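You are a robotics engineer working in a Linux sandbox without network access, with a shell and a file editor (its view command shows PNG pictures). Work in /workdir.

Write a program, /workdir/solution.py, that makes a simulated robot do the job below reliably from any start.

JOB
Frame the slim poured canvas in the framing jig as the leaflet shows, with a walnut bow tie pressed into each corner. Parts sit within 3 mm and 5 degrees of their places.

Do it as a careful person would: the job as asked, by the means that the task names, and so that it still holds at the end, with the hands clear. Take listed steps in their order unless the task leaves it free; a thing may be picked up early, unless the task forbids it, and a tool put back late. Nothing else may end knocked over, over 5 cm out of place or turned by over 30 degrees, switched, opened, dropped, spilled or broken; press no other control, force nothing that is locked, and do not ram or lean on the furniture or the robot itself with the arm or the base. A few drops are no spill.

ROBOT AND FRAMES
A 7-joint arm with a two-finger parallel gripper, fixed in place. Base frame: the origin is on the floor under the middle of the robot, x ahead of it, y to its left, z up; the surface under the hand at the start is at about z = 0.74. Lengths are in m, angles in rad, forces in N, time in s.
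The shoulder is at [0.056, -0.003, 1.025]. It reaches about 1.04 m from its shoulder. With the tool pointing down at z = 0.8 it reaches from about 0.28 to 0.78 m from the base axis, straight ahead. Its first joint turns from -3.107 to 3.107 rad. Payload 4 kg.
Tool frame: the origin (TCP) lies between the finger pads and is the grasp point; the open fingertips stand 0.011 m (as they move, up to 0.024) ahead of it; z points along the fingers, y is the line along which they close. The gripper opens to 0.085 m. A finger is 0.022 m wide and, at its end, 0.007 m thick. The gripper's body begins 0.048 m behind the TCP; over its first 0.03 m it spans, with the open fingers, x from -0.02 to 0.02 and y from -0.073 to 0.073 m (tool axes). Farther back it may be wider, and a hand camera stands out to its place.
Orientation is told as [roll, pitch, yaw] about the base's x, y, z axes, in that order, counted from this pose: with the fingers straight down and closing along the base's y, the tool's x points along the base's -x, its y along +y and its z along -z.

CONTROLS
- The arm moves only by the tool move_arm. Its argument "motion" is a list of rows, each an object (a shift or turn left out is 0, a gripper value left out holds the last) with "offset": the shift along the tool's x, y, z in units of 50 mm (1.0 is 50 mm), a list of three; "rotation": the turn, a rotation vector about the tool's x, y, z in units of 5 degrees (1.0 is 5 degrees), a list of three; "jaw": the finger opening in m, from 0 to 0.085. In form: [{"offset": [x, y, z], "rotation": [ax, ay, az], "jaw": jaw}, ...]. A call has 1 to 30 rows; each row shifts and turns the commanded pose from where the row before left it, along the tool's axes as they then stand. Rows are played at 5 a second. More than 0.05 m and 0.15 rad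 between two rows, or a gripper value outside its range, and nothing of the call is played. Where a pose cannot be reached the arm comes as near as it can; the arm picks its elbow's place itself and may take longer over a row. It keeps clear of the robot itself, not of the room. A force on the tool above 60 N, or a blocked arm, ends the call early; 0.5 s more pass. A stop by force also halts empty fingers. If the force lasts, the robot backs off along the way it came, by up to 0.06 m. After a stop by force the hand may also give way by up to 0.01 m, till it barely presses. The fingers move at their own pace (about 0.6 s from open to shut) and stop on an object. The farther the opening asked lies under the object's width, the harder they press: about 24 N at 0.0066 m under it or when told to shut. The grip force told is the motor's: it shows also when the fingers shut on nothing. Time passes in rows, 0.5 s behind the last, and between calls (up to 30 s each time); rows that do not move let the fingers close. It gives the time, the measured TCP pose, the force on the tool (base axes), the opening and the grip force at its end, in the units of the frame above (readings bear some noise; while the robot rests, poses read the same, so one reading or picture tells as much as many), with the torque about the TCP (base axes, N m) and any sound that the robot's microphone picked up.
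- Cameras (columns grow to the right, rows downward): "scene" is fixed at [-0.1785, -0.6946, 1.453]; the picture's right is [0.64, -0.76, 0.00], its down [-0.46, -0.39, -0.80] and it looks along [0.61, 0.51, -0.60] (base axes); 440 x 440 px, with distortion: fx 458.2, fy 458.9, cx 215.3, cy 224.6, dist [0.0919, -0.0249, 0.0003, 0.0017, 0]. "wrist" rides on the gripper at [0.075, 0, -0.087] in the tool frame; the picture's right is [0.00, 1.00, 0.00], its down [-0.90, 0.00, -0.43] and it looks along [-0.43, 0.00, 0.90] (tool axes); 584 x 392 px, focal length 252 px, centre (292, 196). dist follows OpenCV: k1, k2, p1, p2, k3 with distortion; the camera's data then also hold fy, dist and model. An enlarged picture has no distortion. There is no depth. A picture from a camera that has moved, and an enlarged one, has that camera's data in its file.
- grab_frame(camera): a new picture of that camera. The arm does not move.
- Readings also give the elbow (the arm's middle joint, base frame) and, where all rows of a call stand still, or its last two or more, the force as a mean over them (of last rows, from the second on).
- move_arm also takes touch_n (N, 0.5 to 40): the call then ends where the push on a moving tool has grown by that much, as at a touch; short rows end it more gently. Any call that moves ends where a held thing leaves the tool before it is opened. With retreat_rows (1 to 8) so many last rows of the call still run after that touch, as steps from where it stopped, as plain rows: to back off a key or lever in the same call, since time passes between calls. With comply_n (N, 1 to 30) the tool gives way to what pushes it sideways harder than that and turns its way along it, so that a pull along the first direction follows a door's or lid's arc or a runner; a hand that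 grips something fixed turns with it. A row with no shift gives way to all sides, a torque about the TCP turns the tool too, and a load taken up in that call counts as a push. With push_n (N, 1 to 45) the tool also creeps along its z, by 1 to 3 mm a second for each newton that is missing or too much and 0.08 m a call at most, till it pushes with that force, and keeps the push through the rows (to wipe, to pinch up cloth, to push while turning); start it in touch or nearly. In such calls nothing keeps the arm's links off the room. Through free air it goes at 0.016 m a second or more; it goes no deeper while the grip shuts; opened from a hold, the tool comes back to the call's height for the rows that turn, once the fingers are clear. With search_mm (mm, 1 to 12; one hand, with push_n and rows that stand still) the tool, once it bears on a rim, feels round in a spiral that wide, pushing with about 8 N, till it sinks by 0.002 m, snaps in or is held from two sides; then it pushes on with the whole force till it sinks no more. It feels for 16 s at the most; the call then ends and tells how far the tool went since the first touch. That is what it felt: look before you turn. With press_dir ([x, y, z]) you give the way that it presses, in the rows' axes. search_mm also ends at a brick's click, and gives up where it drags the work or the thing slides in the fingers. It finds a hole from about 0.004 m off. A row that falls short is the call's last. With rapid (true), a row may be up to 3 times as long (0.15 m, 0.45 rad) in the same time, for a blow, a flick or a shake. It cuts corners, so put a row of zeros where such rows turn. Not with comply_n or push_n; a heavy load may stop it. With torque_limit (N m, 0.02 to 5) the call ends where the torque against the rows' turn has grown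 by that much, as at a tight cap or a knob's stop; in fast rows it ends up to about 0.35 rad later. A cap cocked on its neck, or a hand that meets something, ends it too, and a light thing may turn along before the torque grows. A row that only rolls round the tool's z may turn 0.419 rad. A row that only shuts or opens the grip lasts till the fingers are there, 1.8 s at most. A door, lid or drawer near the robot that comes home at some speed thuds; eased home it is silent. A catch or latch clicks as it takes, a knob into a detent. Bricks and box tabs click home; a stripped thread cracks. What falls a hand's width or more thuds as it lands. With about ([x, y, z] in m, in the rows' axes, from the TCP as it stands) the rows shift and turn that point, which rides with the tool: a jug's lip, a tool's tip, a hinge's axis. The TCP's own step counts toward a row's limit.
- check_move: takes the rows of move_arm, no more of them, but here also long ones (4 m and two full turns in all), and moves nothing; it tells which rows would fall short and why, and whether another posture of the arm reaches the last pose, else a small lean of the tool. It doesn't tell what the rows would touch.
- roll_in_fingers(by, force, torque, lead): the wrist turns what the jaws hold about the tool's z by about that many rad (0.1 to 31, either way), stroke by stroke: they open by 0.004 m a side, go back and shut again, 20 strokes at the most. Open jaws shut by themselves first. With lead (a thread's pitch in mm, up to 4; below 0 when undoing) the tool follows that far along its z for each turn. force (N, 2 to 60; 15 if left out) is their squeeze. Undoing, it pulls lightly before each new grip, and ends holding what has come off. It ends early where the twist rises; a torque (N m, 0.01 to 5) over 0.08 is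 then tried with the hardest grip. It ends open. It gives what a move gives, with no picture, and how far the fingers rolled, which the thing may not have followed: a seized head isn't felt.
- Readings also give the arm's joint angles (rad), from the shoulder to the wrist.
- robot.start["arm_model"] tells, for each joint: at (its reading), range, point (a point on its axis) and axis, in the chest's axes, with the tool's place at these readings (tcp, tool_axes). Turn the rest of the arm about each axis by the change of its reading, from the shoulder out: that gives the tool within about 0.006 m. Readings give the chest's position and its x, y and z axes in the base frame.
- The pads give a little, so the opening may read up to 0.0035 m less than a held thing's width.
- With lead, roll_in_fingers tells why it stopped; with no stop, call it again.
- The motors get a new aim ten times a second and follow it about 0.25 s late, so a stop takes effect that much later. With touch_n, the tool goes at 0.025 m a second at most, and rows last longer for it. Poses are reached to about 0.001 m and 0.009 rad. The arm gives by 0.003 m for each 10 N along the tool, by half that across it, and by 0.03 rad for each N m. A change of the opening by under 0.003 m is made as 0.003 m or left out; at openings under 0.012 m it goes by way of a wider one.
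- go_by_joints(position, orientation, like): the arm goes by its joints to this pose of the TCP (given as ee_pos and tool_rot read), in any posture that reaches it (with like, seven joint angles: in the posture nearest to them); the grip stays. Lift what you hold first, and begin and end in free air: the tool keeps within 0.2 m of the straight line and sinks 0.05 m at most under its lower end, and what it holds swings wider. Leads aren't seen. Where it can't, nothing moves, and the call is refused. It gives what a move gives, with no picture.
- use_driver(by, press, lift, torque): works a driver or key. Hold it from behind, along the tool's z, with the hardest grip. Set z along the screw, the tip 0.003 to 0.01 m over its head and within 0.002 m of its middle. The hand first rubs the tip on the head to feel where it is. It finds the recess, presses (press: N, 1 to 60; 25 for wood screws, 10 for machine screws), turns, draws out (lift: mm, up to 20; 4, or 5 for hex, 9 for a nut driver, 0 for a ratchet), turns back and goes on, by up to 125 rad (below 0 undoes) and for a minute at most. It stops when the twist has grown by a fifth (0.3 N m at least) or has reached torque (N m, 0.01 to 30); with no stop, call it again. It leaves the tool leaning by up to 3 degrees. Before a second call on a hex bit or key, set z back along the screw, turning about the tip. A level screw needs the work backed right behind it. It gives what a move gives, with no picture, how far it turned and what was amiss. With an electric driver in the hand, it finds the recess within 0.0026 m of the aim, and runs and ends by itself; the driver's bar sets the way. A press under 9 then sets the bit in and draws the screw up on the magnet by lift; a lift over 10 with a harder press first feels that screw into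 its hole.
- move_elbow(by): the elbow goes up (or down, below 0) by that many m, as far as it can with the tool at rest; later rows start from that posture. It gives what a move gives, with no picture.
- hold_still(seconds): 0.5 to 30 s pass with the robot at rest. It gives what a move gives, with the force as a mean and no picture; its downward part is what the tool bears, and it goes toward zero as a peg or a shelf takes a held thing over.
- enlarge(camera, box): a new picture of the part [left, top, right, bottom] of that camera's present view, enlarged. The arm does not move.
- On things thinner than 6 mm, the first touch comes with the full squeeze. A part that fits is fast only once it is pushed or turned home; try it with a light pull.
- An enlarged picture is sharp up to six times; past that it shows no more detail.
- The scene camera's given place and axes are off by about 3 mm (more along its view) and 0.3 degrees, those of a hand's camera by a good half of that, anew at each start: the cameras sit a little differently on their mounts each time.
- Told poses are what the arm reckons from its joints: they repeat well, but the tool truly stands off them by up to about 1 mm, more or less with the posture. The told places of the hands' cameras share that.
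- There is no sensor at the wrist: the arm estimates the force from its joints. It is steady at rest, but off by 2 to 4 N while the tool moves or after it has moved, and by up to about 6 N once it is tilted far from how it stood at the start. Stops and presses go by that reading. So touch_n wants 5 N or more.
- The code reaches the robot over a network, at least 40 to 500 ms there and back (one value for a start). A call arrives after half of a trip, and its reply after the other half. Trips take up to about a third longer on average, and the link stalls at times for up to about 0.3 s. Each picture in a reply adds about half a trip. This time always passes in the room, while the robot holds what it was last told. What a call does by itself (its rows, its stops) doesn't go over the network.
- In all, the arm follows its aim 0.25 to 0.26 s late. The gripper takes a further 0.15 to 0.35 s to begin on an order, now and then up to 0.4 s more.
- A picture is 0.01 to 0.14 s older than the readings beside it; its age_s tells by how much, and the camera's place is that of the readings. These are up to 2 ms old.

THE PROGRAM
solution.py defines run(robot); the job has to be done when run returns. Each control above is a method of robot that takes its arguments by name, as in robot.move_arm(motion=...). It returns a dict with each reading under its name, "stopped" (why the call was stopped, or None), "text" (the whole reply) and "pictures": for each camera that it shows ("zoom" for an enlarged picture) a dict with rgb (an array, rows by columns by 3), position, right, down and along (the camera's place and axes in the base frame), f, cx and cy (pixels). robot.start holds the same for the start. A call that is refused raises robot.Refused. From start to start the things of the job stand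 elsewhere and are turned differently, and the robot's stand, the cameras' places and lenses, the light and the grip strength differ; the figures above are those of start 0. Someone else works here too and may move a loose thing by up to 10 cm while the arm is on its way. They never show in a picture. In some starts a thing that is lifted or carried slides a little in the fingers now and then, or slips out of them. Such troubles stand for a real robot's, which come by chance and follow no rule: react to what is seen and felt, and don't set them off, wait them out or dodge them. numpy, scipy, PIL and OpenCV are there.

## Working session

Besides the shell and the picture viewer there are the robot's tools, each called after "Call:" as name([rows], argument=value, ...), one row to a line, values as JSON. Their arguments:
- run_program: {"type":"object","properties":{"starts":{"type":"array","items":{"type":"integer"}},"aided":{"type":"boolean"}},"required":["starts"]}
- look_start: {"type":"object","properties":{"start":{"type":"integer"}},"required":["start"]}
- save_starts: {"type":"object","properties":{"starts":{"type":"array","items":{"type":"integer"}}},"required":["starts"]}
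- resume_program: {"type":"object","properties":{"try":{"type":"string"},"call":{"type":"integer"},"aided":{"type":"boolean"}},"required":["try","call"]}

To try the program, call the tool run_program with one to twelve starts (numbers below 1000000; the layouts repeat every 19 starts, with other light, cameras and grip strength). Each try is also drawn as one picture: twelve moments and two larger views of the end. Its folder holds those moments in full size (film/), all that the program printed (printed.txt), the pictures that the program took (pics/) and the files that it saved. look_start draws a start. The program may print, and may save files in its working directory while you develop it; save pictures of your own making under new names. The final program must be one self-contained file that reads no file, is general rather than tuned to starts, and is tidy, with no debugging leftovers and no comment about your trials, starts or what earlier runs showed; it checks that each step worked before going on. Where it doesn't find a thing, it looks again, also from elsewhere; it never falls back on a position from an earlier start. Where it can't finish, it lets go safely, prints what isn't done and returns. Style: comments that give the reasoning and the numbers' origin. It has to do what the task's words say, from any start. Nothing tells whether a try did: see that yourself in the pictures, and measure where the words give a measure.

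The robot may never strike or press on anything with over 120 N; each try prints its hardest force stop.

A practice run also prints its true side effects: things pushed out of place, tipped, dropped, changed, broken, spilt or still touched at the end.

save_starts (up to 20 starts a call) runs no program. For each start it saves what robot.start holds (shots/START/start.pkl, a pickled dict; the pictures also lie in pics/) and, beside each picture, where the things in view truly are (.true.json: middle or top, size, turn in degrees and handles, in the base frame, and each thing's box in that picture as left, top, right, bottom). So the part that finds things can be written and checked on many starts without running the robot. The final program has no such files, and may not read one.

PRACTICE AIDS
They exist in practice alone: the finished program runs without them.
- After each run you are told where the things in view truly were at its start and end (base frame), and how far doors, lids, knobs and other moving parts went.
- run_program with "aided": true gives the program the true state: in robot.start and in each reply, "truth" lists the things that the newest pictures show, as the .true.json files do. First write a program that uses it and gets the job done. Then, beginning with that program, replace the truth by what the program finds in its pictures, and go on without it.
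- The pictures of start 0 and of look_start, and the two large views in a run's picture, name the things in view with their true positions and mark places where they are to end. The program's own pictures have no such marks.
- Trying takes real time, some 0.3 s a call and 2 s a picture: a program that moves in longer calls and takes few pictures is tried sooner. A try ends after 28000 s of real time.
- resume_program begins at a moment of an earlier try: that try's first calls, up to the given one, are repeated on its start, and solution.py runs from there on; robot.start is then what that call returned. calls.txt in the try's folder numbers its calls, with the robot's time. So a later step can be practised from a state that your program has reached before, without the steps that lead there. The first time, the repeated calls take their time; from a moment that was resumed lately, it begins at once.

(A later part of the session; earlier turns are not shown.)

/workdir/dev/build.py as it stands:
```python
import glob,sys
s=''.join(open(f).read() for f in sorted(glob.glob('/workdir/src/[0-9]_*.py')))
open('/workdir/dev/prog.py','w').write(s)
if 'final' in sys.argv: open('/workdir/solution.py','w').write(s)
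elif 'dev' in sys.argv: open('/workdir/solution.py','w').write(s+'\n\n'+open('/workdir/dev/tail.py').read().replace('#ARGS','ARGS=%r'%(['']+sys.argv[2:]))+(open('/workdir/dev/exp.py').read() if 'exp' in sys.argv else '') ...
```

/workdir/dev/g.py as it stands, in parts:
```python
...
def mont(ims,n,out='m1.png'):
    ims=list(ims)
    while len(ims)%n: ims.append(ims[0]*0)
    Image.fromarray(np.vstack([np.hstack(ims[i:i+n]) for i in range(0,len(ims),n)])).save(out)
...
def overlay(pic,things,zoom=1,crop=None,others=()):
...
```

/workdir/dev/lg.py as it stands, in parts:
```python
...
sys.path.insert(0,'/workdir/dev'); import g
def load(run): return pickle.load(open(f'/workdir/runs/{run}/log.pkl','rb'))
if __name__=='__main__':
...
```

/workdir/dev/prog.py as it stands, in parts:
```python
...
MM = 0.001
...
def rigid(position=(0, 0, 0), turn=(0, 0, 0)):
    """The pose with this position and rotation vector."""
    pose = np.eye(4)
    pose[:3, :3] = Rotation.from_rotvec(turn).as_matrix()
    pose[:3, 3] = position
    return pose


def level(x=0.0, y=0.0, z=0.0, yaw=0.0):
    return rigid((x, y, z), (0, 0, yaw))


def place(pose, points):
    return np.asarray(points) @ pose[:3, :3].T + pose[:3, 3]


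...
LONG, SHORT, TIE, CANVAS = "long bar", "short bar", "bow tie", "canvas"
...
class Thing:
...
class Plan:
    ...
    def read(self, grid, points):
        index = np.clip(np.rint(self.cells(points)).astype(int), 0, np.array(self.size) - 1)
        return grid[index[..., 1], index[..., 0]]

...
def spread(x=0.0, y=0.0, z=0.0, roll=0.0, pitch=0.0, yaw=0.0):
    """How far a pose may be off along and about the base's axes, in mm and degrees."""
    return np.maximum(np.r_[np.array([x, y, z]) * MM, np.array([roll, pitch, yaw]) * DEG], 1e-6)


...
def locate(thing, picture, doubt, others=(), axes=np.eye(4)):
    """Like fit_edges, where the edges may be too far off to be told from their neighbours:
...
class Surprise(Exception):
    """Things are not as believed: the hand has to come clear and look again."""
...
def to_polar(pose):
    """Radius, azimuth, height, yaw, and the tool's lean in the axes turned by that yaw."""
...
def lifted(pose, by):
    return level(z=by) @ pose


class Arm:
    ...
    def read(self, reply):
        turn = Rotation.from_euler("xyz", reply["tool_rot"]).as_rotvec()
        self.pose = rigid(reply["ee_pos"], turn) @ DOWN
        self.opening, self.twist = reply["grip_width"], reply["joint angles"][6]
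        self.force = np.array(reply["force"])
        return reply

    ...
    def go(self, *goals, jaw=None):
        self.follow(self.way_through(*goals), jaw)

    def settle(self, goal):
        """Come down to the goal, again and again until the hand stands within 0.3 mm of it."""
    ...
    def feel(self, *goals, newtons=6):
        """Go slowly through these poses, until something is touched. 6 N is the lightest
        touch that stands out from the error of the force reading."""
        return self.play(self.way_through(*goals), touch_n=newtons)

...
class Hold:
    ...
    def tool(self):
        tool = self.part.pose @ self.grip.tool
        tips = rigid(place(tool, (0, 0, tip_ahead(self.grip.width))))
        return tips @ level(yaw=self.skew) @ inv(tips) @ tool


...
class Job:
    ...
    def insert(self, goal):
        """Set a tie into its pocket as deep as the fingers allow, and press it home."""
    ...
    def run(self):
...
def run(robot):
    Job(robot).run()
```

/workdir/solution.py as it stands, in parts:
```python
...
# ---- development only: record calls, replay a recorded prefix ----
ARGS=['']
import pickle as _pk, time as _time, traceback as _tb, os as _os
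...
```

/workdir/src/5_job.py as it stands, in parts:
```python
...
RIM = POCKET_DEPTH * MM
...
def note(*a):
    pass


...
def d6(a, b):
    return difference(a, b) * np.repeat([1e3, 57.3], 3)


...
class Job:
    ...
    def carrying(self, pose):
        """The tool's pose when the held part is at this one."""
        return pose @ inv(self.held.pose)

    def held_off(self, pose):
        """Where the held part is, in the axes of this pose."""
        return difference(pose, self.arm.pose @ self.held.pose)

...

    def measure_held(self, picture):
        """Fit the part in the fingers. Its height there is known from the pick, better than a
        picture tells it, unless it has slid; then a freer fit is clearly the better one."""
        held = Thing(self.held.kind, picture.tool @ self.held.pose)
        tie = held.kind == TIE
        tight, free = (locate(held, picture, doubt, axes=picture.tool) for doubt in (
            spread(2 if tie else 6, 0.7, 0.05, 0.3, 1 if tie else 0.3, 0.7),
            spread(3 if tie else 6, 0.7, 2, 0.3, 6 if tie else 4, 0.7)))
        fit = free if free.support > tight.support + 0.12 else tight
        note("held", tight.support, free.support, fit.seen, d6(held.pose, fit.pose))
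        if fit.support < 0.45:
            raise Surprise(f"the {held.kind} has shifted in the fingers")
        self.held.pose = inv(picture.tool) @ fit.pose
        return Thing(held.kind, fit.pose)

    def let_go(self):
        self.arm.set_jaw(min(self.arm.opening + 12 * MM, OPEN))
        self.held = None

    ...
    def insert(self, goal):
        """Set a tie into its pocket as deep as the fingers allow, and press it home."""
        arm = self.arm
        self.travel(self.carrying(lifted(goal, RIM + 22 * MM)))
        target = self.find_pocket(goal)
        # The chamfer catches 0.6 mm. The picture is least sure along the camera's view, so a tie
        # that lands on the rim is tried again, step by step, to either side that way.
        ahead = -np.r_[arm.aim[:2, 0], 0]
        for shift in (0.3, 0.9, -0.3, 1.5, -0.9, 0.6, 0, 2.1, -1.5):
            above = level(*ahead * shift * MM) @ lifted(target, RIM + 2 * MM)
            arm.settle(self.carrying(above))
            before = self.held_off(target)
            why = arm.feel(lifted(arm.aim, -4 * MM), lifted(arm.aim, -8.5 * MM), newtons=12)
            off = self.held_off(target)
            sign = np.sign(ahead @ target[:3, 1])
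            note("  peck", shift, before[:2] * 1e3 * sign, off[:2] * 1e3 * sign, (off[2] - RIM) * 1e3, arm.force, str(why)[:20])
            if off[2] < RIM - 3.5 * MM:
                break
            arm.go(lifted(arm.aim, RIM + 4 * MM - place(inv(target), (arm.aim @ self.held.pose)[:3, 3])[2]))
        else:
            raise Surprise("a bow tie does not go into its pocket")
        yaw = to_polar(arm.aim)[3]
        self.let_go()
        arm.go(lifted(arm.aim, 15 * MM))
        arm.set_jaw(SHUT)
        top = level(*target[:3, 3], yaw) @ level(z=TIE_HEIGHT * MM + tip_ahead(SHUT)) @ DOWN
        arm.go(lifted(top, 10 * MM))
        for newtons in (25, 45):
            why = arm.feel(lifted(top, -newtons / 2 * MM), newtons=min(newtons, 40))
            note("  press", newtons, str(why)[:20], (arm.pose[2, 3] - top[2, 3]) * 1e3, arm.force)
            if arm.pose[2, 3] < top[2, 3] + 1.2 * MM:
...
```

View /workdir/runs/014_start0/film.png

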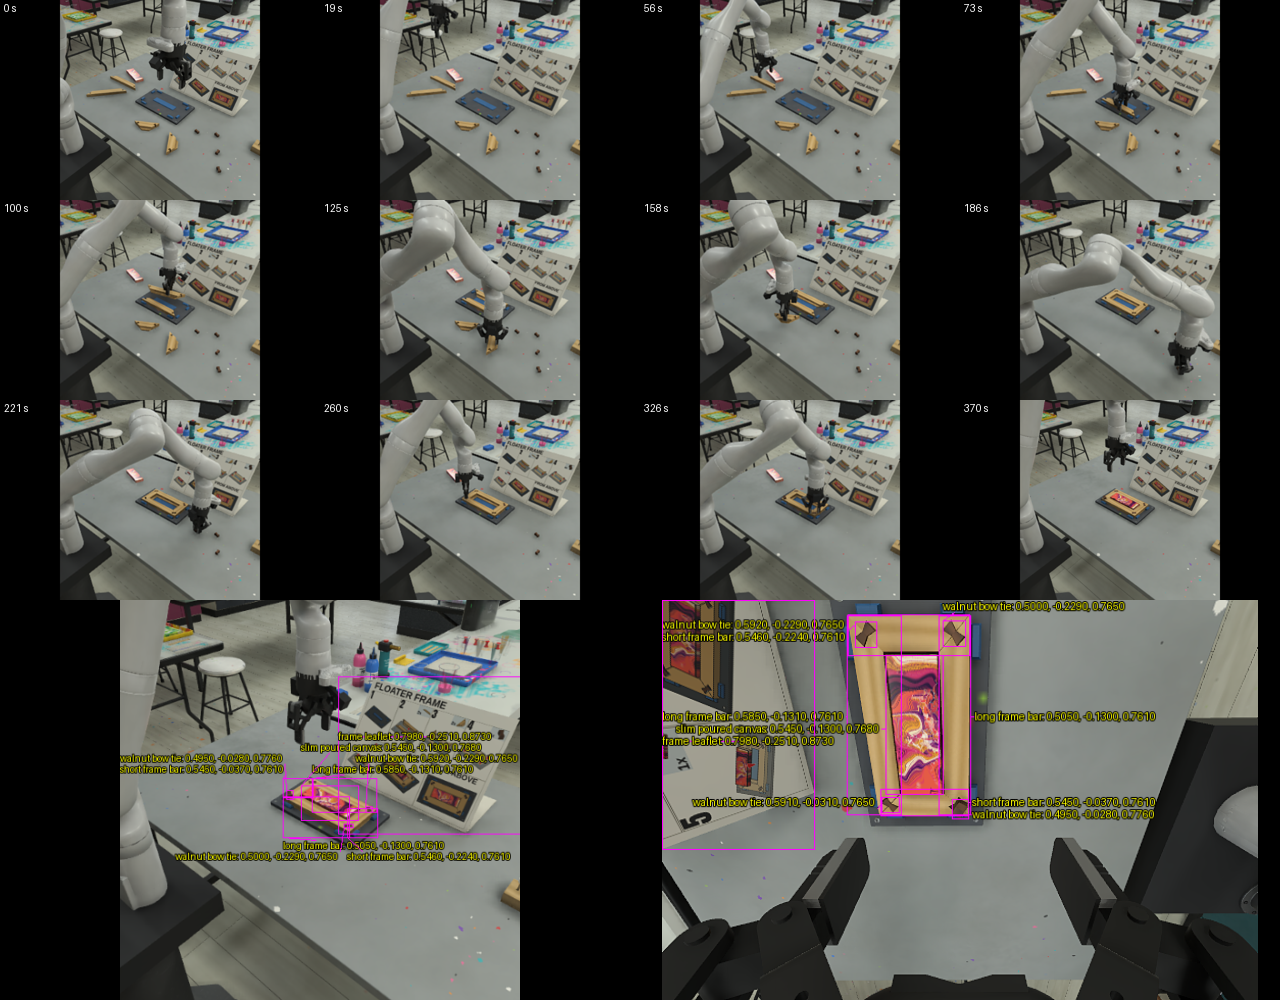

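```bash
cd /workdir; cat > dev/rp.py <<'E'
"""Offline replay helper: rp.replay(run, upto, hook) runs solution-like code on a log with patched functions."""
import sys,pickle,importlib.util,numpy as np,cv2
sys.path.insert(0,'/workdir/dev'); import g
def module():
    src=open('/workdir/dev/prog.py').read()+'\n\n'+open('/workdir/dev/tail.py').read().replace('#ARGS',"ARGS=['']")
    import types; m=types.ModuleType('sol'); sys.modules['sol']=m; exec(compile(src,'sol','exec'),m.__dict__); sys.modules['prog']=m; return m
def replay(m,run,upto=None):
    old=pickle.load(open(f'/workdir/runs/{run}/log.pkl','rb'))
    m.run(None,old,upto or len(old['log'])); return m._lines
E
cat > dev/t_held.py <<'E'
import sys; sys.path.insert(0,'dev'); import rp,g,pickle,copy
m=rp.module(); cases=[]
orig=m.Job.measure_held
def mh(self,picture):
    cases.append((len(m._REC.log),picture,self.held.kind,picture.tool@self.held.pose)); return orig(self,picture)
m.Job.measure_held=mh
rp.replay(m,sys.argv[1]); ims=[]
for n,p,kind,pose in cases:
    if kind!=m.TIE: continue
    held=m.Thing(kind,pose)
    f=m.locate(held,p,m.spread(2,.7,.05,.3,1,.7),axes=p.tool)
    ims+= [m.cv2.resize(p.rgb.astype('u1'),None,fx=1.5,fy=1.5),g.overlay(p,[m.Thing(kind,f.pose)],1.5)]
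g.mont(ims[:6],2)
E
python dev/t_held.py 014_start0
```

```text
fitted 9 troubles 0
```

View /workdir/m1.png

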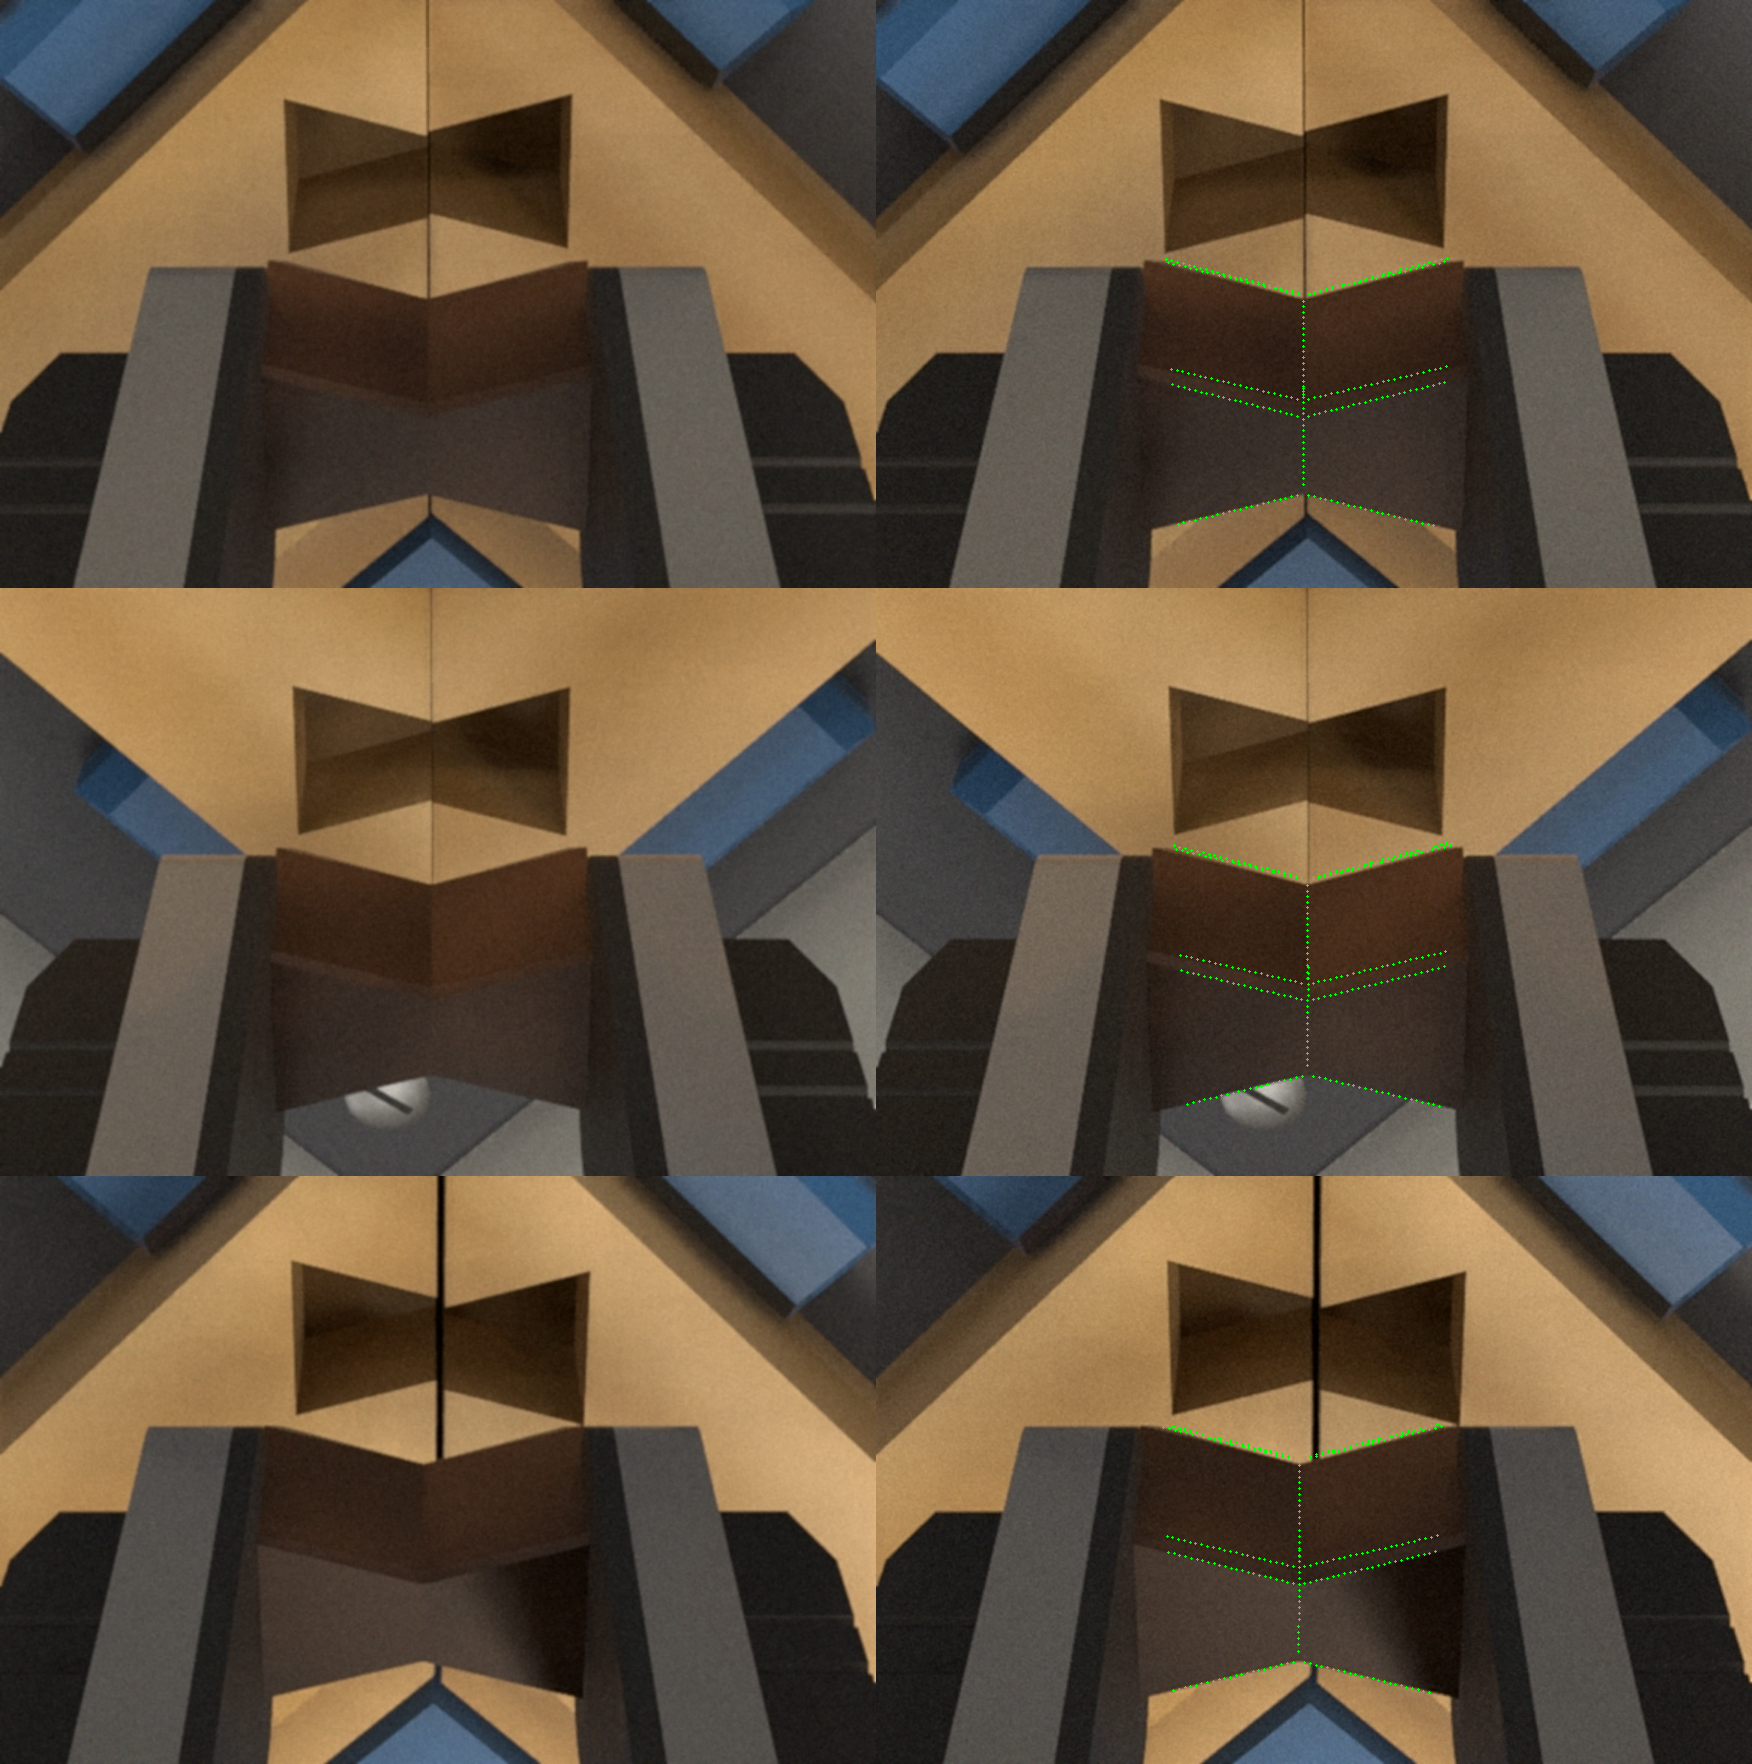

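```bash
cd /workdir; python - <<'E'
p='src/5_job.py'; s=open(p).read()
a=s.index('    def measure_held'); b=s.index('    def let_go')
s=s[:a]+'''    def measure_held(self, picture):
        """Fit the part in the fingers. Its height there is taken as known from the pick, since
        one picture hardly tells it; if it has slid down, the first touch will."""
        held = Thing(self.held.kind, picture.tool @ self.held.pose)
        doubt = spread(3, 0.7, 0.05, 0.3, 4, 0.7) if held.kind == TIE else spread(6, 0.7, 0.05, 0.3, 2, 0.7)
        fit = locate(held, picture, doubt, axes=picture.tool)
        note("held", fit.support, fit.seen, d6(held.pose, fit.pose))
        if fit.support < 0.45:
            raise Surprise(f"the {held.kind} has shifted in the fingers")
        self.held.pose = inv(picture.tool) @ fit.pose
        return Thing(held.kind, fit.pose)

'''+s[b:]
a=s.index('        for shift in (0.3, 0.9'); b=s.index('        yaw = to_polar(arm.aim)[3]\n        self.let_go()')
s=s[:a]+'''        tried = 0
        for attempt in range(12):
            shift = (0.3, 0.9, -0.3, 1.5, -0.9, 0.6, 0, 2.1, -1.5)[tried % 9]
            above = level(*ahead * shift * MM) @ lifted(target, RIM + 2 * MM)
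            arm.settle(self.carrying(above))
            before = self.held_off(target)
            why = arm.feel(lifted(arm.aim, -4 * MM), lifted(arm.aim, -8.5 * MM), newtons=12)
            off = self.held_off(target)
            sign = np.sign(ahead @ target[:3, 1])
            note("  peck", shift, before[:2] * 1e3 * sign, off[:2] * 1e3 * sign, (off[2] - RIM) * 1e3, arm.force, str(why)[:20])
            if off[2] < RIM - 3.5 * MM:
                break
            tried += 1
            if off[2] - RIM > 0.8 * MM:
                # It hangs lower than was thought, so it was seen farther along the line of sight.
                sight = self.held.pose[:3, 3] - (self.camera.mount @ self.camera.error)[:3, 3]
                self.held.pose = rigid(sight / sight[2] * (off[2] - RIM)) @ self.held.pose
                tried = 0
            arm.go(lifted(arm.aim, RIM + 4 * MM - place(inv(target), (arm.aim @ self.held.pose)[:3, 3])[2]))
        else:
            raise Surprise("a bow tie does not go into its pocket")
'''+s[b:]
open(p,'w').write(s)
E
python dev/build.py dev
```

```text
(no output)
```

Call:
run_program(starts=[1,2,4,5,6,7])

```text
start 1: the program ran to its end; ended at 380 s after 253 calls; force stops 0; side effects: none; picture: runs/015_start1/film.png
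truly, at the start (base frame, m): long frame bar middle [0.389, 0.461, 0.749], turned -96.0 degrees; short frame bar middle [0.362, 0.051, 0.749], turned -8.0 degrees; long frame bar middle [0.516, 0.491, 0.749], turned -84.0 degrees; short frame bar middle [0.539, -0.081, 0.749], turned 90.0 degrees; walnut bow tie middle [0.762, -0.2, 0.747], turned 113.0 degrees; walnut bow tie middle [0.69, -0.017, 0.747], turned -171.0 degrees; walnut bow tie middle [0.585, -0.185, 0.747], turned -50.0 degrees; walnut bow tie middle [0.321, -0.109, 0.747], turned -13.0 degrees; slim poured canvas middle [0.632, 0.452, 0.75], turned 60.0 degrees
truly, at the end (base frame, m): long frame bar middle [0.586, 0.17, 0.761], turned 90.0 degrees; short frame bar middle [0.546, 0.077, 0.761], turned 0.0 degrees; long frame bar middle [0.505, 0.17, 0.761], turned -90.0 degrees; short frame bar middle [0.545, 0.263, 0.761], turned 180.0 degrees; walnut bow tie middle [0.499, 0.269, 0.765], turned 45.0 degrees; walnut bow tie middle [0.5, 0.071, 0.765], turned 135.0 degrees; walnut bow tie middle [0.591, 0.269, 0.765], turned 135.0 degrees; walnut bow tie middle [0.592, 0.071, 0.765], turned -135.0 degrees; slim poured canvas middle [0.546, 0.169, 0.768], turned -90.0 degrees; frame leaflet middle [0.844, 0.083, 0.873], turned -91.0 degrees
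fitted 9 troubles 1
calls 253 cpu 27

start 2: the program ran to its end; ended at 425 s after 248 calls; force stops 0; side effects: none; picture: runs/015_start2/film.png
truly, at the start (base frame, m): long frame bar middle [0.351, 0.425, 0.749], turned 131.0 degrees; short frame bar middle [0.335, 0.163, 0.749], turned -101.0 degrees; long frame bar middle [0.565, 0.532, 0.749], turned 89.0 degrees; short frame bar middle [0.547, -0.18, 0.749], turned -81.0 degrees; walnut bow tie middle [0.465, -0.168, 0.747], turned 81.0 degrees; walnut bow tie middle [0.435, -0.259, 0.747], turned 151.0 degrees; walnut bow tie middle [0.68, -0.273, 0.747], turned -134.0 degrees; walnut bow tie middle [0.685, -0.097, 0.747], turned -87.0 degrees; slim poured canvas middle [0.737, 0.467, 0.75], turned 152.0 degrees
truly, at the end (base frame, m): long frame bar middle [0.505, 0.17, 0.761], turned -90.0 degrees; short frame bar middle [0.546, 0.263, 0.761], turned -180.0 degrees; long frame bar middle [0.585, 0.17, 0.761], turned 90.0 degrees; short frame bar middle [0.545, 0.077, 0.761], turned 0.0 degrees; walnut bow tie middle [0.499, 0.268, 0.765], turned 45.0 degrees; walnut bow tie middle [0.591, 0.269, 0.765], turned -45.0 degrees; walnut bow tie middle [0.499, 0.071, 0.765], turned 134.0 degrees; walnut bow tie middle [0.591, 0.071, 0.765], turned -135.0 degrees; slim poured canvas middle [0.546, 0.169, 0.768], turned -90.0 degrees; frame leaflet middle [0.851, 0.14, 0.873], turned -83.0 degrees
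fitted 9 troubles 1
calls 248 cpu 26

start 4: the program ran to its end; ended at 632 s after 362 calls; force stops 0; side effects: none; picture: runs/015_start4/film.png
truly, at the start (base frame, m): long frame bar middle [0.371, 0.21, 0.749], turned -129.0 degrees; short frame bar middle [0.452, 0.002, 0.749], turned -100.0 degrees; long frame bar middle [0.522, 0.247, 0.749], turned -87.0 degrees; short frame bar middle [0.616, -0.278, 0.749], turned -135.0 degrees; walnut bow tie middle [0.444, -0.344, 0.747], turned -58.0 degrees; walnut bow tie middle [0.728, -0.413, 0.747], turned 133.0 degrees; walnut bow tie middle [0.336, -0.113, 0.747], turned 104.0 degrees; walnut bow tie middle [0.626, -0.377, 0.747], turned 144.0 degrees; slim poured canvas middle [0.81, 0.254, 0.75], turned 1.0 degrees; comb tine middle [0.616, -0.526, 0.773], turned -90.0 degrees; comb tine middle [0.615, -0.566, 0.773], turned -90.0 degrees; tine holder middle [0.615, -0.565, 0.754], turned -92.0 degrees; comb tine middle [0.613, -0.606, 0.773], turned -90.0 degrees
truly, at the end (base frame, m): long frame bar middle [0.555, -0.029, 0.761], turned -90.0 degrees; short frame bar middle [0.596, 0.063, 0.761], turned -180.0 degrees; long frame bar middle [0.635, -0.03, 0.761], turned 90.0 degrees; short frame bar middle [0.595, -0.124, 0.761], turned 0.0 degrees; walnut bow tie middle [0.641, -0.129, 0.765], turned -137.0 degrees; walnut bow tie middle [0.82, -0.39, 0.747], turned 140.0 degrees; walnut bow tie middle [0.642, 0.069, 0.765], turned -47.0 degrees; walnut bow tie middle [0.676, 0.451, 0.746], turned -82.0 degrees; slim poured canvas middle [0.81, 0.254, 0.75], turned 1.0 degrees; comb tine middle [0.616, -0.526, 0.773], turned -90.0 degrees; comb tine middle [0.615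, -0.566, 0.773], turned -90.0 degrees; tine holder middle [0.615, -0.565, 0.754], turned -92.0 degrees
solution.py:1349: RuntimeWarning: invalid value encountered in arccos
  note("MOVE", kind, move.number, move.hold.part.middle[:2] * 1e3, "->", move.goal[:2, 3] * 1e3, "skew", move.hold.skew / DEG, "lean", np.arccos(-move.hold.tool[2, 2]) / DEG, "cost", move.hold.cost)
fitted 6 troubles 5
calls 362 cpu 42

start 5: the program ran to its end; ended at 402 s after 261 calls; force stops 0; side effects: none; picture: runs/015_start5/film.png
truly, at the start (base frame, m): long frame bar middle [0.388, 0.038, 0.749], turned -49.0 degrees; short frame bar middle [0.445, -0.378, 0.749], turned 143.0 degrees; long frame bar middle [0.636, 0.192, 0.749], turned -101.0 degrees; short frame bar middle [0.407, -0.195, 0.749], turned 135.0 degrees; walnut bow tie middle [0.581, -0.487, 0.747], turned -141.0 degrees; walnut bow tie middle [0.707, -0.339, 0.747], turned 141.0 degrees; walnut bow tie middle [0.534, -0.468, 0.747], turned 18.0 degrees; walnut bow tie middle [0.793, -0.471, 0.747], turned 81.0 degrees; slim poured canvas middle [0.849, 0.198, 0.75], turned -64.0 degrees
truly, at the end (base frame, m): long frame bar middle [0.555, -0.13, 0.761], turned -90.0 degrees; short frame bar middle [0.595, -0.223, 0.761], turned 1.0 degrees; long frame bar middle [0.635, -0.129, 0.761], turned 90.0 degrees; short frame bar middle [0.595, -0.037, 0.761], turned -180.0 degrees; walnut bow tie middle [0.549, -0.031, 0.765], turned -135.0 degrees; walnut bow tie middle [0.707, -0.339, 0.747], turned 141.0 degrees; walnut bow tie middle [0.641, -0.228, 0.765], turned 45.0 degrees; walnut bow tie middle [0.606, -0.289, 0.746], turned -10.0 degrees; slim poured canvas middle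 [0.849, 0.198, 0.75], turned -64.0 degrees
solution.py:1349: RuntimeWarning: invalid value encountered in arccos
  note("MOVE", kind, move.number, move.hold.part.middle[:2] * 1e3, "->", move.goal[:2, 3] * 1e3, "skew", move.hold.skew / DEG, "lean", np.arccos(-move.hold.tool[2, 2]) / DEG, "cost", move.hold.cost)
fitted 6 troubles 5
calls 261 cpu 41

start 6: the program ran to its end; ended at 584 s after 304 calls; force stops 0; side effects: none; picture: runs/015_start6/film.png
truly, at the start (base frame, m): long frame bar middle [0.351, 0.014, 0.749], turned 50.0 degrees; short frame bar middle [0.361, -0.309, 0.749], turned 74.0 degrees; long frame bar middle [0.584, 0.016, 0.749], turned -5.0 degrees; short frame bar middle [0.686, -0.46, 0.749], turned -88.0 degrees; walnut bow tie middle [0.616, -0.401, 0.747], turned -93.0 degrees; walnut bow tie middle [0.587, -0.592, 0.747], turned 0.0 degrees; walnut bow tie middle [0.543, -0.507, 0.747], turned -38.0 degrees; walnut bow tie middle [0.404, -0.509, 0.747], turned 135.0 degrees; slim poured canvas middle [0.561, 0.127, 0.75], turned -154.0 degrees
truly, at the end (base frame, m): long frame bar middle [0.505, -0.18, 0.761], turned -90.0 degrees; short frame bar middle [0.545, -0.087, 0.761], turned 180.0 degrees; long frame bar middle [0.585, -0.18, 0.761], turned 90.0 degrees; short frame bar middle [0.545, -0.273, 0.761], turned 0.0 degrees; walnut bow tie middle [0.591, -0.28, 0.765], turned -136.0 degrees; walnut bow tie middle [0.499, -0.279, 0.765], turned -43.0 degrees; walnut bow tie middle [0.591, -0.081, 0.765], turned 135.0 degrees; walnut bow tie middle [0.499, -0.081, 0.765], turned 46.0 degrees; slim poured canvas middle [0.543, -0.179, 0.768], turned -91.0 degrees; frame leaflet middle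 [0.85, -0.176, 0.873], turned -95.0 degrees
solution.py:1349: RuntimeWarning: invalid value encountered in arccos
  note("MOVE", kind, move.number, move.hold.part.middle[:2] * 1e3, "->", move.goal[:2, 3] * 1e3, "skew", move.hold.skew / DEG, "lean", np.arccos(-move.hold.tool[2, 2]) / DEG, "cost", move.hold.cost)
fitted 9 troubles 3
calls 304 cpu 36

start 7: the program ran to its end; ended at 608 s after 346 calls; force stops 0; side effects: none; picture: runs/015_start7/film.png
truly, at the start (base frame, m): long frame bar middle [0.377, 0.164, 0.749], turned 147.0 degrees; short frame bar middle [0.322, -0.062, 0.749], turned 75.0 degrees; long frame bar middle [0.582, 0.247, 0.749], turned -91.0 degrees; short frame bar middle [0.5, -0.326, 0.749], turned 32.0 degrees; walnut bow tie middle [0.607, -0.396, 0.747], turned -130.0 degrees; walnut bow tie middle [0.415, -0.158, 0.747], turned -173.0 degrees; walnut bow tie middle [0.617, -0.332, 0.747], turned 31.0 degrees; walnut bow tie middle [0.673, -0.078, 0.747], turned -35.0 degrees; slim poured canvas middle [0.74, 0.221, 0.75], turned 116.0 degrees; frame leaflet middle [0.819, -0.147, 0.873], turned -90.0 degrees
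truly, at the end (base frame, m): long frame bar middle [0.585, -0.079, 0.761], turned 90.0 degrees; short frame bar middle [0.545, -0.173, 0.761], turned 0.0 degrees; long frame bar middle [0.505, -0.079, 0.761], turned -90.0 degrees; short frame bar middle [0.545, 0.013, 0.761], turned 180.0 degrees; walnut bow tie middle [0.591, -0.178, 0.765], turned -135.0 degrees; walnut bow tie middle [0.591, 0.019, 0.765], turned 137.0 degrees; walnut bow tie middle [0.499, 0.019, 0.765], turned 45.0 degrees; walnut bow tie middle [0.499, -0.178, 0.765], turned 135.0 degrees; slim poured canvas middle [0.616, 0.048, 0.774], turned 0.0 degrees; comb tine middle [0.566, -0.576, 0.773], turned -90.0 degrees
fitted 8 troubles 5
calls 346 cpu 45
```

```bash
cd /workdir; for s in 1 2 6; do echo "== $s"; grep -v " look \| grip \|halves" runs/015_start$s/notes.txt | cut -c1-150; done
```

```text
== 1
26 calib 0.96 [0.50 0.56 -0.91 -0.56 -2.61 -1.68] [547.39 169.47] 89.85
26 survey 19758 c[0.635 0.451] l[0.519 0.491] l[0.392 0.461] s[0.364 0.05 ] s[ 0.542 -0.083] b[ 0.587 -0.188] b[ 0.692 -0.019] b[ 0.322 -0.111]
26 MOVE long bar 1 [519.04 490.71] -> [501.39 169.59] skew 0.00 lean 0.00 cost 0.00
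35 held 1.00 187 [0.19 0.53 0.01 -0.10 0.32 -0.08]
37 laid stopped in row 1: th [0.29 0.01 -0.21 -0.21 0.15 -0.00] [0.10 -0.70 2.70]
41 check 1.00 232 [0.32 0.29 0.47 0.64 -0.30 -0.07]
41 MOVE long bar 0 [392.10 461.20] -> [593.39 169.35] skew 0.00 lean 0.00 cost 0.00
50 held 0.99 187 [-0.31 -0.78 0.01 -0.06 -0.49 0.23]
53 laid stopped in row 1: th [-0.22 0.16 0.14 -0.17 0.02 -0.08] [0.20 -0.80 1.70]
57 check 1.00 232 [-0.15 0.07 0.43 0.65 0.30 -0.09]
57 MOVE short bar 1 [364.40 49.91] -> [547.13 70.47] skew 0.00 lean 0.00 cost 0.00
66 held 0.94 153 [-0.53 -0.58 0.01 0.12 0.04 -0.10]
71 laid stopped in row 4: th [1.23 0.46 0.11 0.12 -0.08 0.13] [2.70 -1.10 2.10]
75 check 0.90 130 [2.20 0.43 0.11 0.04 -0.38 0.21]
75 MOVE short bar 0 [541.69 -83.43] -> [547.65 268.47] skew 0.00 lean 0.00 cost 0.00
84 held 0.93 156 [0.35 0.66 0.02 0.08 -0.49 0.07]
87 laid stopped in row 4: th [-0.54 -0.52 5.72 0.03 0.20 0.02] [-0.30 1.90 1.50]
93 laid stopped in row 4: th [-0.94 -0.25 -0.28 -0.03 0.20 0.07] [2.00 -0.60 1.80]
97 check 0.92 130 [-1.65 -0.31 0.15 0.19 0.20 -0.09]
97 MOVE bow tie 1 [587.26 -187.57] -> [593.65 268.35] skew 0.00 lean 0.00 cost 0.00
106 held 0.61 271 [0.58 -0.21 -0.00 -0.42 0.15 -0.00]
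110   peck 0.30 [0.01 0.21] [-0.07 -0.52] -0.39 [-1.70 -2.70 9.00] None
115   peck 0.90 [-0.34 0.71] [0.14 1.13] -5.99 [3.20 -0.40 3.30] None
120   press 25 None 0.18 [-6.20 -4.40 21.30]
123 check 0.95 247 [-0.73 -0.65 0.09 0.00 0.00 -0.39]
123 MOVE bow tie 2 [692.08 -19.48] -> [501.13 70.59] skew 0.00 lean 0.00 cost 0.00
132 held 0.60 259 [0.59 -0.17 -0.00 -0.61 0.12 -0.05]
137   peck 0.30 [-0.47 0.42] [-0.19 0.70] -6.61 [0.60 -0.70 0.90] None
142   press 25 stopped in row 1: th 0.38 [0.80 0.50 0.80]
145 check 0.87 256 [0.15 0.06 0.08 -0.00 -0.00 0.27]
145 MOVE bow tie None [322.34 -111.21] -> [375.66 -126.32] skew 0.00 lean 15.00 cost 0.75
154 down stopped in row 2: th [-0.27 0.30 0.02]
156 MOVE bow tie 3 [375.66 -126.32] -> [593.13 70.35] skew 0.00 lean 0.00 cost 0.00
165 held 0.64 260 [-0.59 0.69 0.00 0.90 0.01 -0.12]
170   peck 0.30 [-0.53 -0.12] [0.04 0.45] -6.31 [-0.30 -0.60 -0.50] None
175   press 25 None 0.08 [-7.20 -0.40 23.50]
178 check 0.72 262 [0.51 -0.58 0.09 0.00 -0.00 0.07]
178 SURPRISE a bow tie was not found
201 survey 26874 c[0.635 0.452] b[ 0.765 -0.202]
201 MOVE bow tie None [764.87 -202.01] -> [688.79 -183.43] skew 0.00 lean 15.00 cost 0.75
210 down stopped in row 2: th [-0.97 -1.00 0.19]
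212 MOVE bow tie 0 [688.79 -183.43] -> [501.65 268.59] skew 0.00 lean 0.00 cost 0.00
221 held 0.62 254 [-0.62 0.62 0.00 0.53 0.10 -0.05]
226   peck 0.30 [-0.48 0.21] [-0.63 0.35] -6.81 [-0.20 0.20 0.90] None
231   press 25 None -0.22 [-5.20 -3.10 23.30]
234 check 0.88 253 [0.02 -0.49 -0.00 0.00 -0.00 0.25]
234 MOVE canvas 0 [634.71 451.55] -> [547.39 169.47] skew 0.00 lean 0.00 cost 0.38
243 held 0.86 141 [0.03 -0.59 -0.02 0.03 0.35 0.24]
248 laid stopped in row 1: th [-0.29 -0.19 -0.19 -0.08 0.06 -0.21] [0.90 0.50 -0.10]
252 check 0.96 164 [0.54 -1.47 0.44 -0.07 -0.19 -0.13]
== 2
26 calib 0.95 [-2.03 0.03 -0.68 -1.66 -2.13 -0.76] [544.77 170.49] 90.04
26 survey 21357 c[0.737 0.467] l[0.351 0.426] l[0.565 0.532] s[ 0.547 -0.18 ] s[0.335 0.163] b[ 0.435 -0.259] b[ 0.686 -0.096] b[ 0.681 -0.272] b[ 0.4
26 MOVE long bar 1 [351.41 425.58] -> [498.77 170.46] skew 0.00 lean 0.00 cost 0.00
35 held 1.00 161 [0.22 -0.04 0.00 0.04 0.31 0.02]
40 laid stopped in row 1: th [0.10 -0.25 0.20 0.15 0.31 -0.05] [-2.00 -0.60 0.90]
44 check 1.00 243 [-0.09 -0.08 0.31 0.76 -0.08 -0.02]
44 MOVE long bar 0 [565.00 532.26] -> [590.77 170.52] skew 0.00 lean 0.00 cost 0.12
53 held 1.00 172 [-0.29 -0.20 0.01 -0.01 0.40 -0.25]
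58 laid stopped in row 1: th [-0.71 -0.00 -0.07 -0.01 0.17 0.03] [-2.20 0.40 -2.00]
62 check 1.00 227 [0.18 -0.16 0.34 0.79 -0.17 0.01]
62 MOVE short bar 1 [547.25 -179.63] -> [544.84 71.49] skew 0.00 lean 0.00 cost 0.00
71 held 0.96 152 [-0.06 0.09 0.01 0.09 0.26 0.05]
74 laid stopped in row 4: th [1.26 -0.56 -0.09 -0.03 0.15 0.04] [-0.20 0.30 0.10]
78 check 0.90 127 [1.48 -0.14 0.14 0.17 0.15 0.15]
78 MOVE short bar 0 [335.27 162.73] -> [544.71 269.49] skew 0.00 lean 0.00 cost 0.00
87 held 0.98 153 [0.54 0.05 0.02 0.21 -0.29 0.00]
89 laid stopped in row 4: th [0.35 -1.71 8.32 -0.01 -0.18 0.31] [-0.40 -2.20 -0.60]
95 laid stopped in row 4: th [0.26 0.79 -0.38 -0.01 -0.18 0.31] [-1.30 -0.50 1.20]
99 check 0.94 130 [-0.04 0.55 0.22 0.15 -0.53 0.31]
99 MOVE bow tie 1 [435.15 -258.96] -> [590.71 269.52] skew 0.00 lean 0.00 cost 0.00
108 held 0.68 250 [-0.05 0.08 -0.00 -0.44 0.08 0.03]
113   peck 0.30 [-0.12 -0.00] [0.52 0.63] -7.60 [0.50 -1.50 0.10] None
118   press 25 None -0.52 [-9.20 -3.00 19.90]
121 check 0.94 252 [-0.15 -0.31 0.10 -0.00 -0.00 -0.29]
121 MOVE bow tie 2 [680.77 -272.25] -> [498.84 71.46] skew 0.00 lean 0.00 cost 0.00
130 held 0.67 241 [0.01 -0.18 -0.00 -0.42 -0.07 -0.19]
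134   peck 0.30 [0.19 0.12] [0.83 0.05] -0.40 [0.30 0.70 0.10] stopped in row 2: th
137   peck 0.90 [0.19 0.97] [-0.09 0.83] -6.80 [-0.10 0.00 0.00] None
142   press 25 stopped in row 1: th -0.42 [-0.80 -1.80 -0.20]
145 check 0.98 240 [-0.05 -0.06 0.07 -0.00 -0.00 -0.31]
145 MOVE bow tie 3 [685.66 -96.08] -> [590.84 71.52] skew 0.00 lean 0.00 cost 0.00
154 held 0.71 245 [0.03 0.35 -0.00 0.57 0.04 -0.03]
158   peck 0.30 [0.07 0.35] [0.14 0.77] -6.70 [-0.40 0.60 1.20] None
163   press 25 None -1.12 [-5.80 -1.30 20.60]
166 check 0.83 247 [-0.27 0.40 0.07 0.00 0.00 0.09]
166 MOVE bow tie 0 [464.62 -167.56] -> [498.71 269.46] skew 0.00 lean 0.00 cost 0.00
175 held 0.67 249 [0.03 0.62 -0.00 0.56 0.02 -0.13]
180   peck 0.30 [-0.13 0.55] [-0.69 -0.01] -6.70 [-1.10 0.30 0.40] None
185   press 25 None -0.92 [-6.50 -2.00 20.40]
188 check 0.76 248 [-0.64 -0.18 0.10 0.00 -0.00 0.10]
188 MOVE canvas None [736.51 467.12] -> [568.25 413.16] skew 15.00 lean 30.00 cost 2.75
195 SURPRISE the fingers missed the canvas
218 survey 18747 c[0.738 0.466]
218 MOVE canvas None [738.41 465.50] -> [566.52 415.29] skew 0.00 lean 45.00 cost 2.25
228 down stopped in row 2: th [0.42 0.02 4.03]
230 MOVE canvas 0 [566.52 415.29] -> [544.77 170.49] skew 0.00 lean 0.00 cost 0.00
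240 held 0.81 135 [0.05 0.19 -0.02 0.01 1.08 -0.17]
243 laid stopped in row 1: th [0.02 -0.74 0.38 -0.11 0.57 0.24] [-0.50 -1.20 1.10]
247 check 0.99 151 [-0.11 -1.83 0.27 -0.10 -0.81 0.21]
== 6
26 calib 0.94 [0.92 0.22 -1.14 -1.13 -0.53 -0.36] [544.41 -180.00] 90.04
26 survey 15234 c[0.56  0.126] l[0.583 0.015] l[0.35  0.013] s[ 0.684 -0.459] s[ 0.36  -0.309] b[ 0.614 -0.401] b[ 0.585 -0.591] b[ 0.541 -0.507] b[ 0
26 MOVE long bar 1 [582.78 15.44] -> [498.41 -180.03] skew 0.00 lean nan cost 0.00
33 SURPRISE the arm stopped: stopped in row 3: the held thing left the tool; the commanded pose is now the measured one
56 survey 14586 c[0.56  0.126] l[0.59  0.006] l[0.35  0.013] s[ 0.684 -0.46 ] s[ 0.361 -0.309] b[ 0.615 -0.401] b[ 0.402 -0.509] b[ 0.586 -0.591] b[ 0
56 MOVE long bar 1 [349.85 13.17] -> [498.41 -180.03] skew 0.00 lean 0.00 cost 0.00
65 held 1.00 186 [0.66 0.25 0.01 -0.08 -0.29 -0.16]
68 laid stopped in row 1: th [-0.14 0.73 0.19 0.49 0.11 -0.04] [0.30 -0.20 1.80]
72 check 1.00 233 [-0.48 0.48 0.35 0.58 0.19 0.06]
72 MOVE long bar 0 [590.41 6.03] -> [590.41 -179.97] skew 0.00 lean nan cost 1.88
81 held 1.00 185 [0.12 0.26 0.01 -0.10 -0.23 -0.21]
83 laid stopped in row 1: th [-0.83 -0.12 0.02 0.13 0.23 -0.23] [0.50 -0.10 -0.60]
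87 check 1.00 234 [-1.22 -0.13 0.35 0.54 0.17 -0.07]
87 MOVE short bar 0 [360.59 -309.31] -> [544.35 -81.00] skew 0.00 lean 0.00 cost 0.00
96 held 0.95 151 [0.77 -0.16 0.01 0.20 -0.18 0.19]
99 laid stopped in row 4: th [-0.69 -0.12 -0.38 0.43 -0.18 0.11] [-0.90 -2.20 0.40]
103 check 0.98 115 [-0.33 0.42 0.21 0.17 -0.50 0.06]
103 MOVE short bar None [684.16 -460.02] -> [503.30 -433.45] skew 0.00 lean 15.00 cost 1.25
112 down stopped in row 2: th [-0.01 0.66 0.30]
114 MOVE short bar 1 [509.30 -433.21] -> [544.48 -279.00] skew 0.00 lean 0.00 cost 0.00
123 held 0.99 155 [-0.43 0.30 0.01 0.10 0.18 0.00]
126 laid stopped in row 4: th [0.65 0.80 -0.09 0.04 0.00 0.16] [-0.50 -1.20 0.40]
130 check 0.96 130 [0.65 -0.08 0.19 0.12 0.07 0.30]
130 MOVE bow tie 3 [614.50 -401.00] -> [590.48 -278.97] skew 0.00 lean 0.00 cost 0.00
139 held 0.64 254 [0.26 0.05 -0.00 -0.01 -0.04 0.06]
144   peck 0.30 [0.07 0.06] [0.29 0.13] -7.00 [-0.70 -0.30 0.00] None
149   press 25 None -1.22 [-3.20 4.40 18.90]
152 check 0.93 250 [-0.60 0.04 0.06 0.00 -0.00 0.23]
152 MOVE bow tie 0 [401.53 -508.55] -> [498.35 -81.03] skew 0.00 lean 0.00 cost 0.00
161 held 0.48 243 [0.22 -0.87 -0.01 2.43 -0.25 0.85]
164   peck 0.30 [-0.23 0.33] [-0.48 -0.55] -6.48 [2.40 -0.30 -0.70] None
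169   press 25 stopped in row 1: th -0.82 [0.10 0.30 1.50]
172 check 0.84 250 [0.30 0.41 0.10 0.00 -0.00 0.57]
172 MOVE bow tie 1 [541.52 -507.08] -> [590.35 -80.97] skew 0.00 lean 0.00 cost 0.00
181 held 0.62 274 [-0.26 -0.47 -0.00 -0.11 0.04 -0.31]
184   peck 0.30 [-0.29 0.28] [-0.29 -0.15] -6.70 [-0.40 -0.70 0.00] None
189   press 25 None -1.32 [-5.50 2.00 19.40]
192 check 0.92 236 [0.50 -0.85 0.08 -0.00 -0.00 -0.30]
192 MOVE bow tie None [586.42 -591.16] -> [500.13 -485.09] skew 0.00 lean 30.00 cost 1.50
201 down stopped in row 2: th [0.32 -0.62 0.39]
203 MOVE bow tie 2 [500.13 -485.09] -> [498.48 -279.02] skew 0.00 lean 0.00 cost 0.00
212 held 0.60 272 [-0.28 0.06 -0.00 -0.13 0.20 0.14]
215   peck 0.30 [-0.19 0.60] [-0.27 -0.17] -7.10 [1.40 -0.50 2.60] None
220   press 25 None -1.42 [-4.50 1.30 21.60]
223 check 0.56 240 [-0.38 0.28 -0.03 -0.00 -0.00 0.27]
223 MOVE canvas 0 [559.91 125.59] -> [544.41 -180.00] skew 0.00 lean nan cost 0.00
230 SURPRISE the arm stopped: stopped in row 3: the held thing left the tool; the commanded pose is now the measured one
253 survey 12192 c[0.56  0.125]
253 MOVE canvas 0 [560.24 124.98] -> [544.41 -180.00] skew 0.00 lean 0.00 cost 0.00
261 SURPRISE the arm stopped: stopped in row 5: the held thing left the tool; the commanded pose is now the measured one
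284 survey 13233 c[0.575 0.026]
284 MOVE canvas 0 [575.41 26.26] -> [544.41 -180.00] skew 0.00 lean 0.00 cost 0.00
294 held 0.76 140 [0.20 -1.68 -0.00 0.03 -1.72 0.70]
299 laid None [0.50 -0.57 -3.47 0.03 -0.52 0.33] [-0.10 -2.00 3.20]
303 check 0.74 156 [0.31 -1.70 -0.18 0.12 0.58 -0.14]
```

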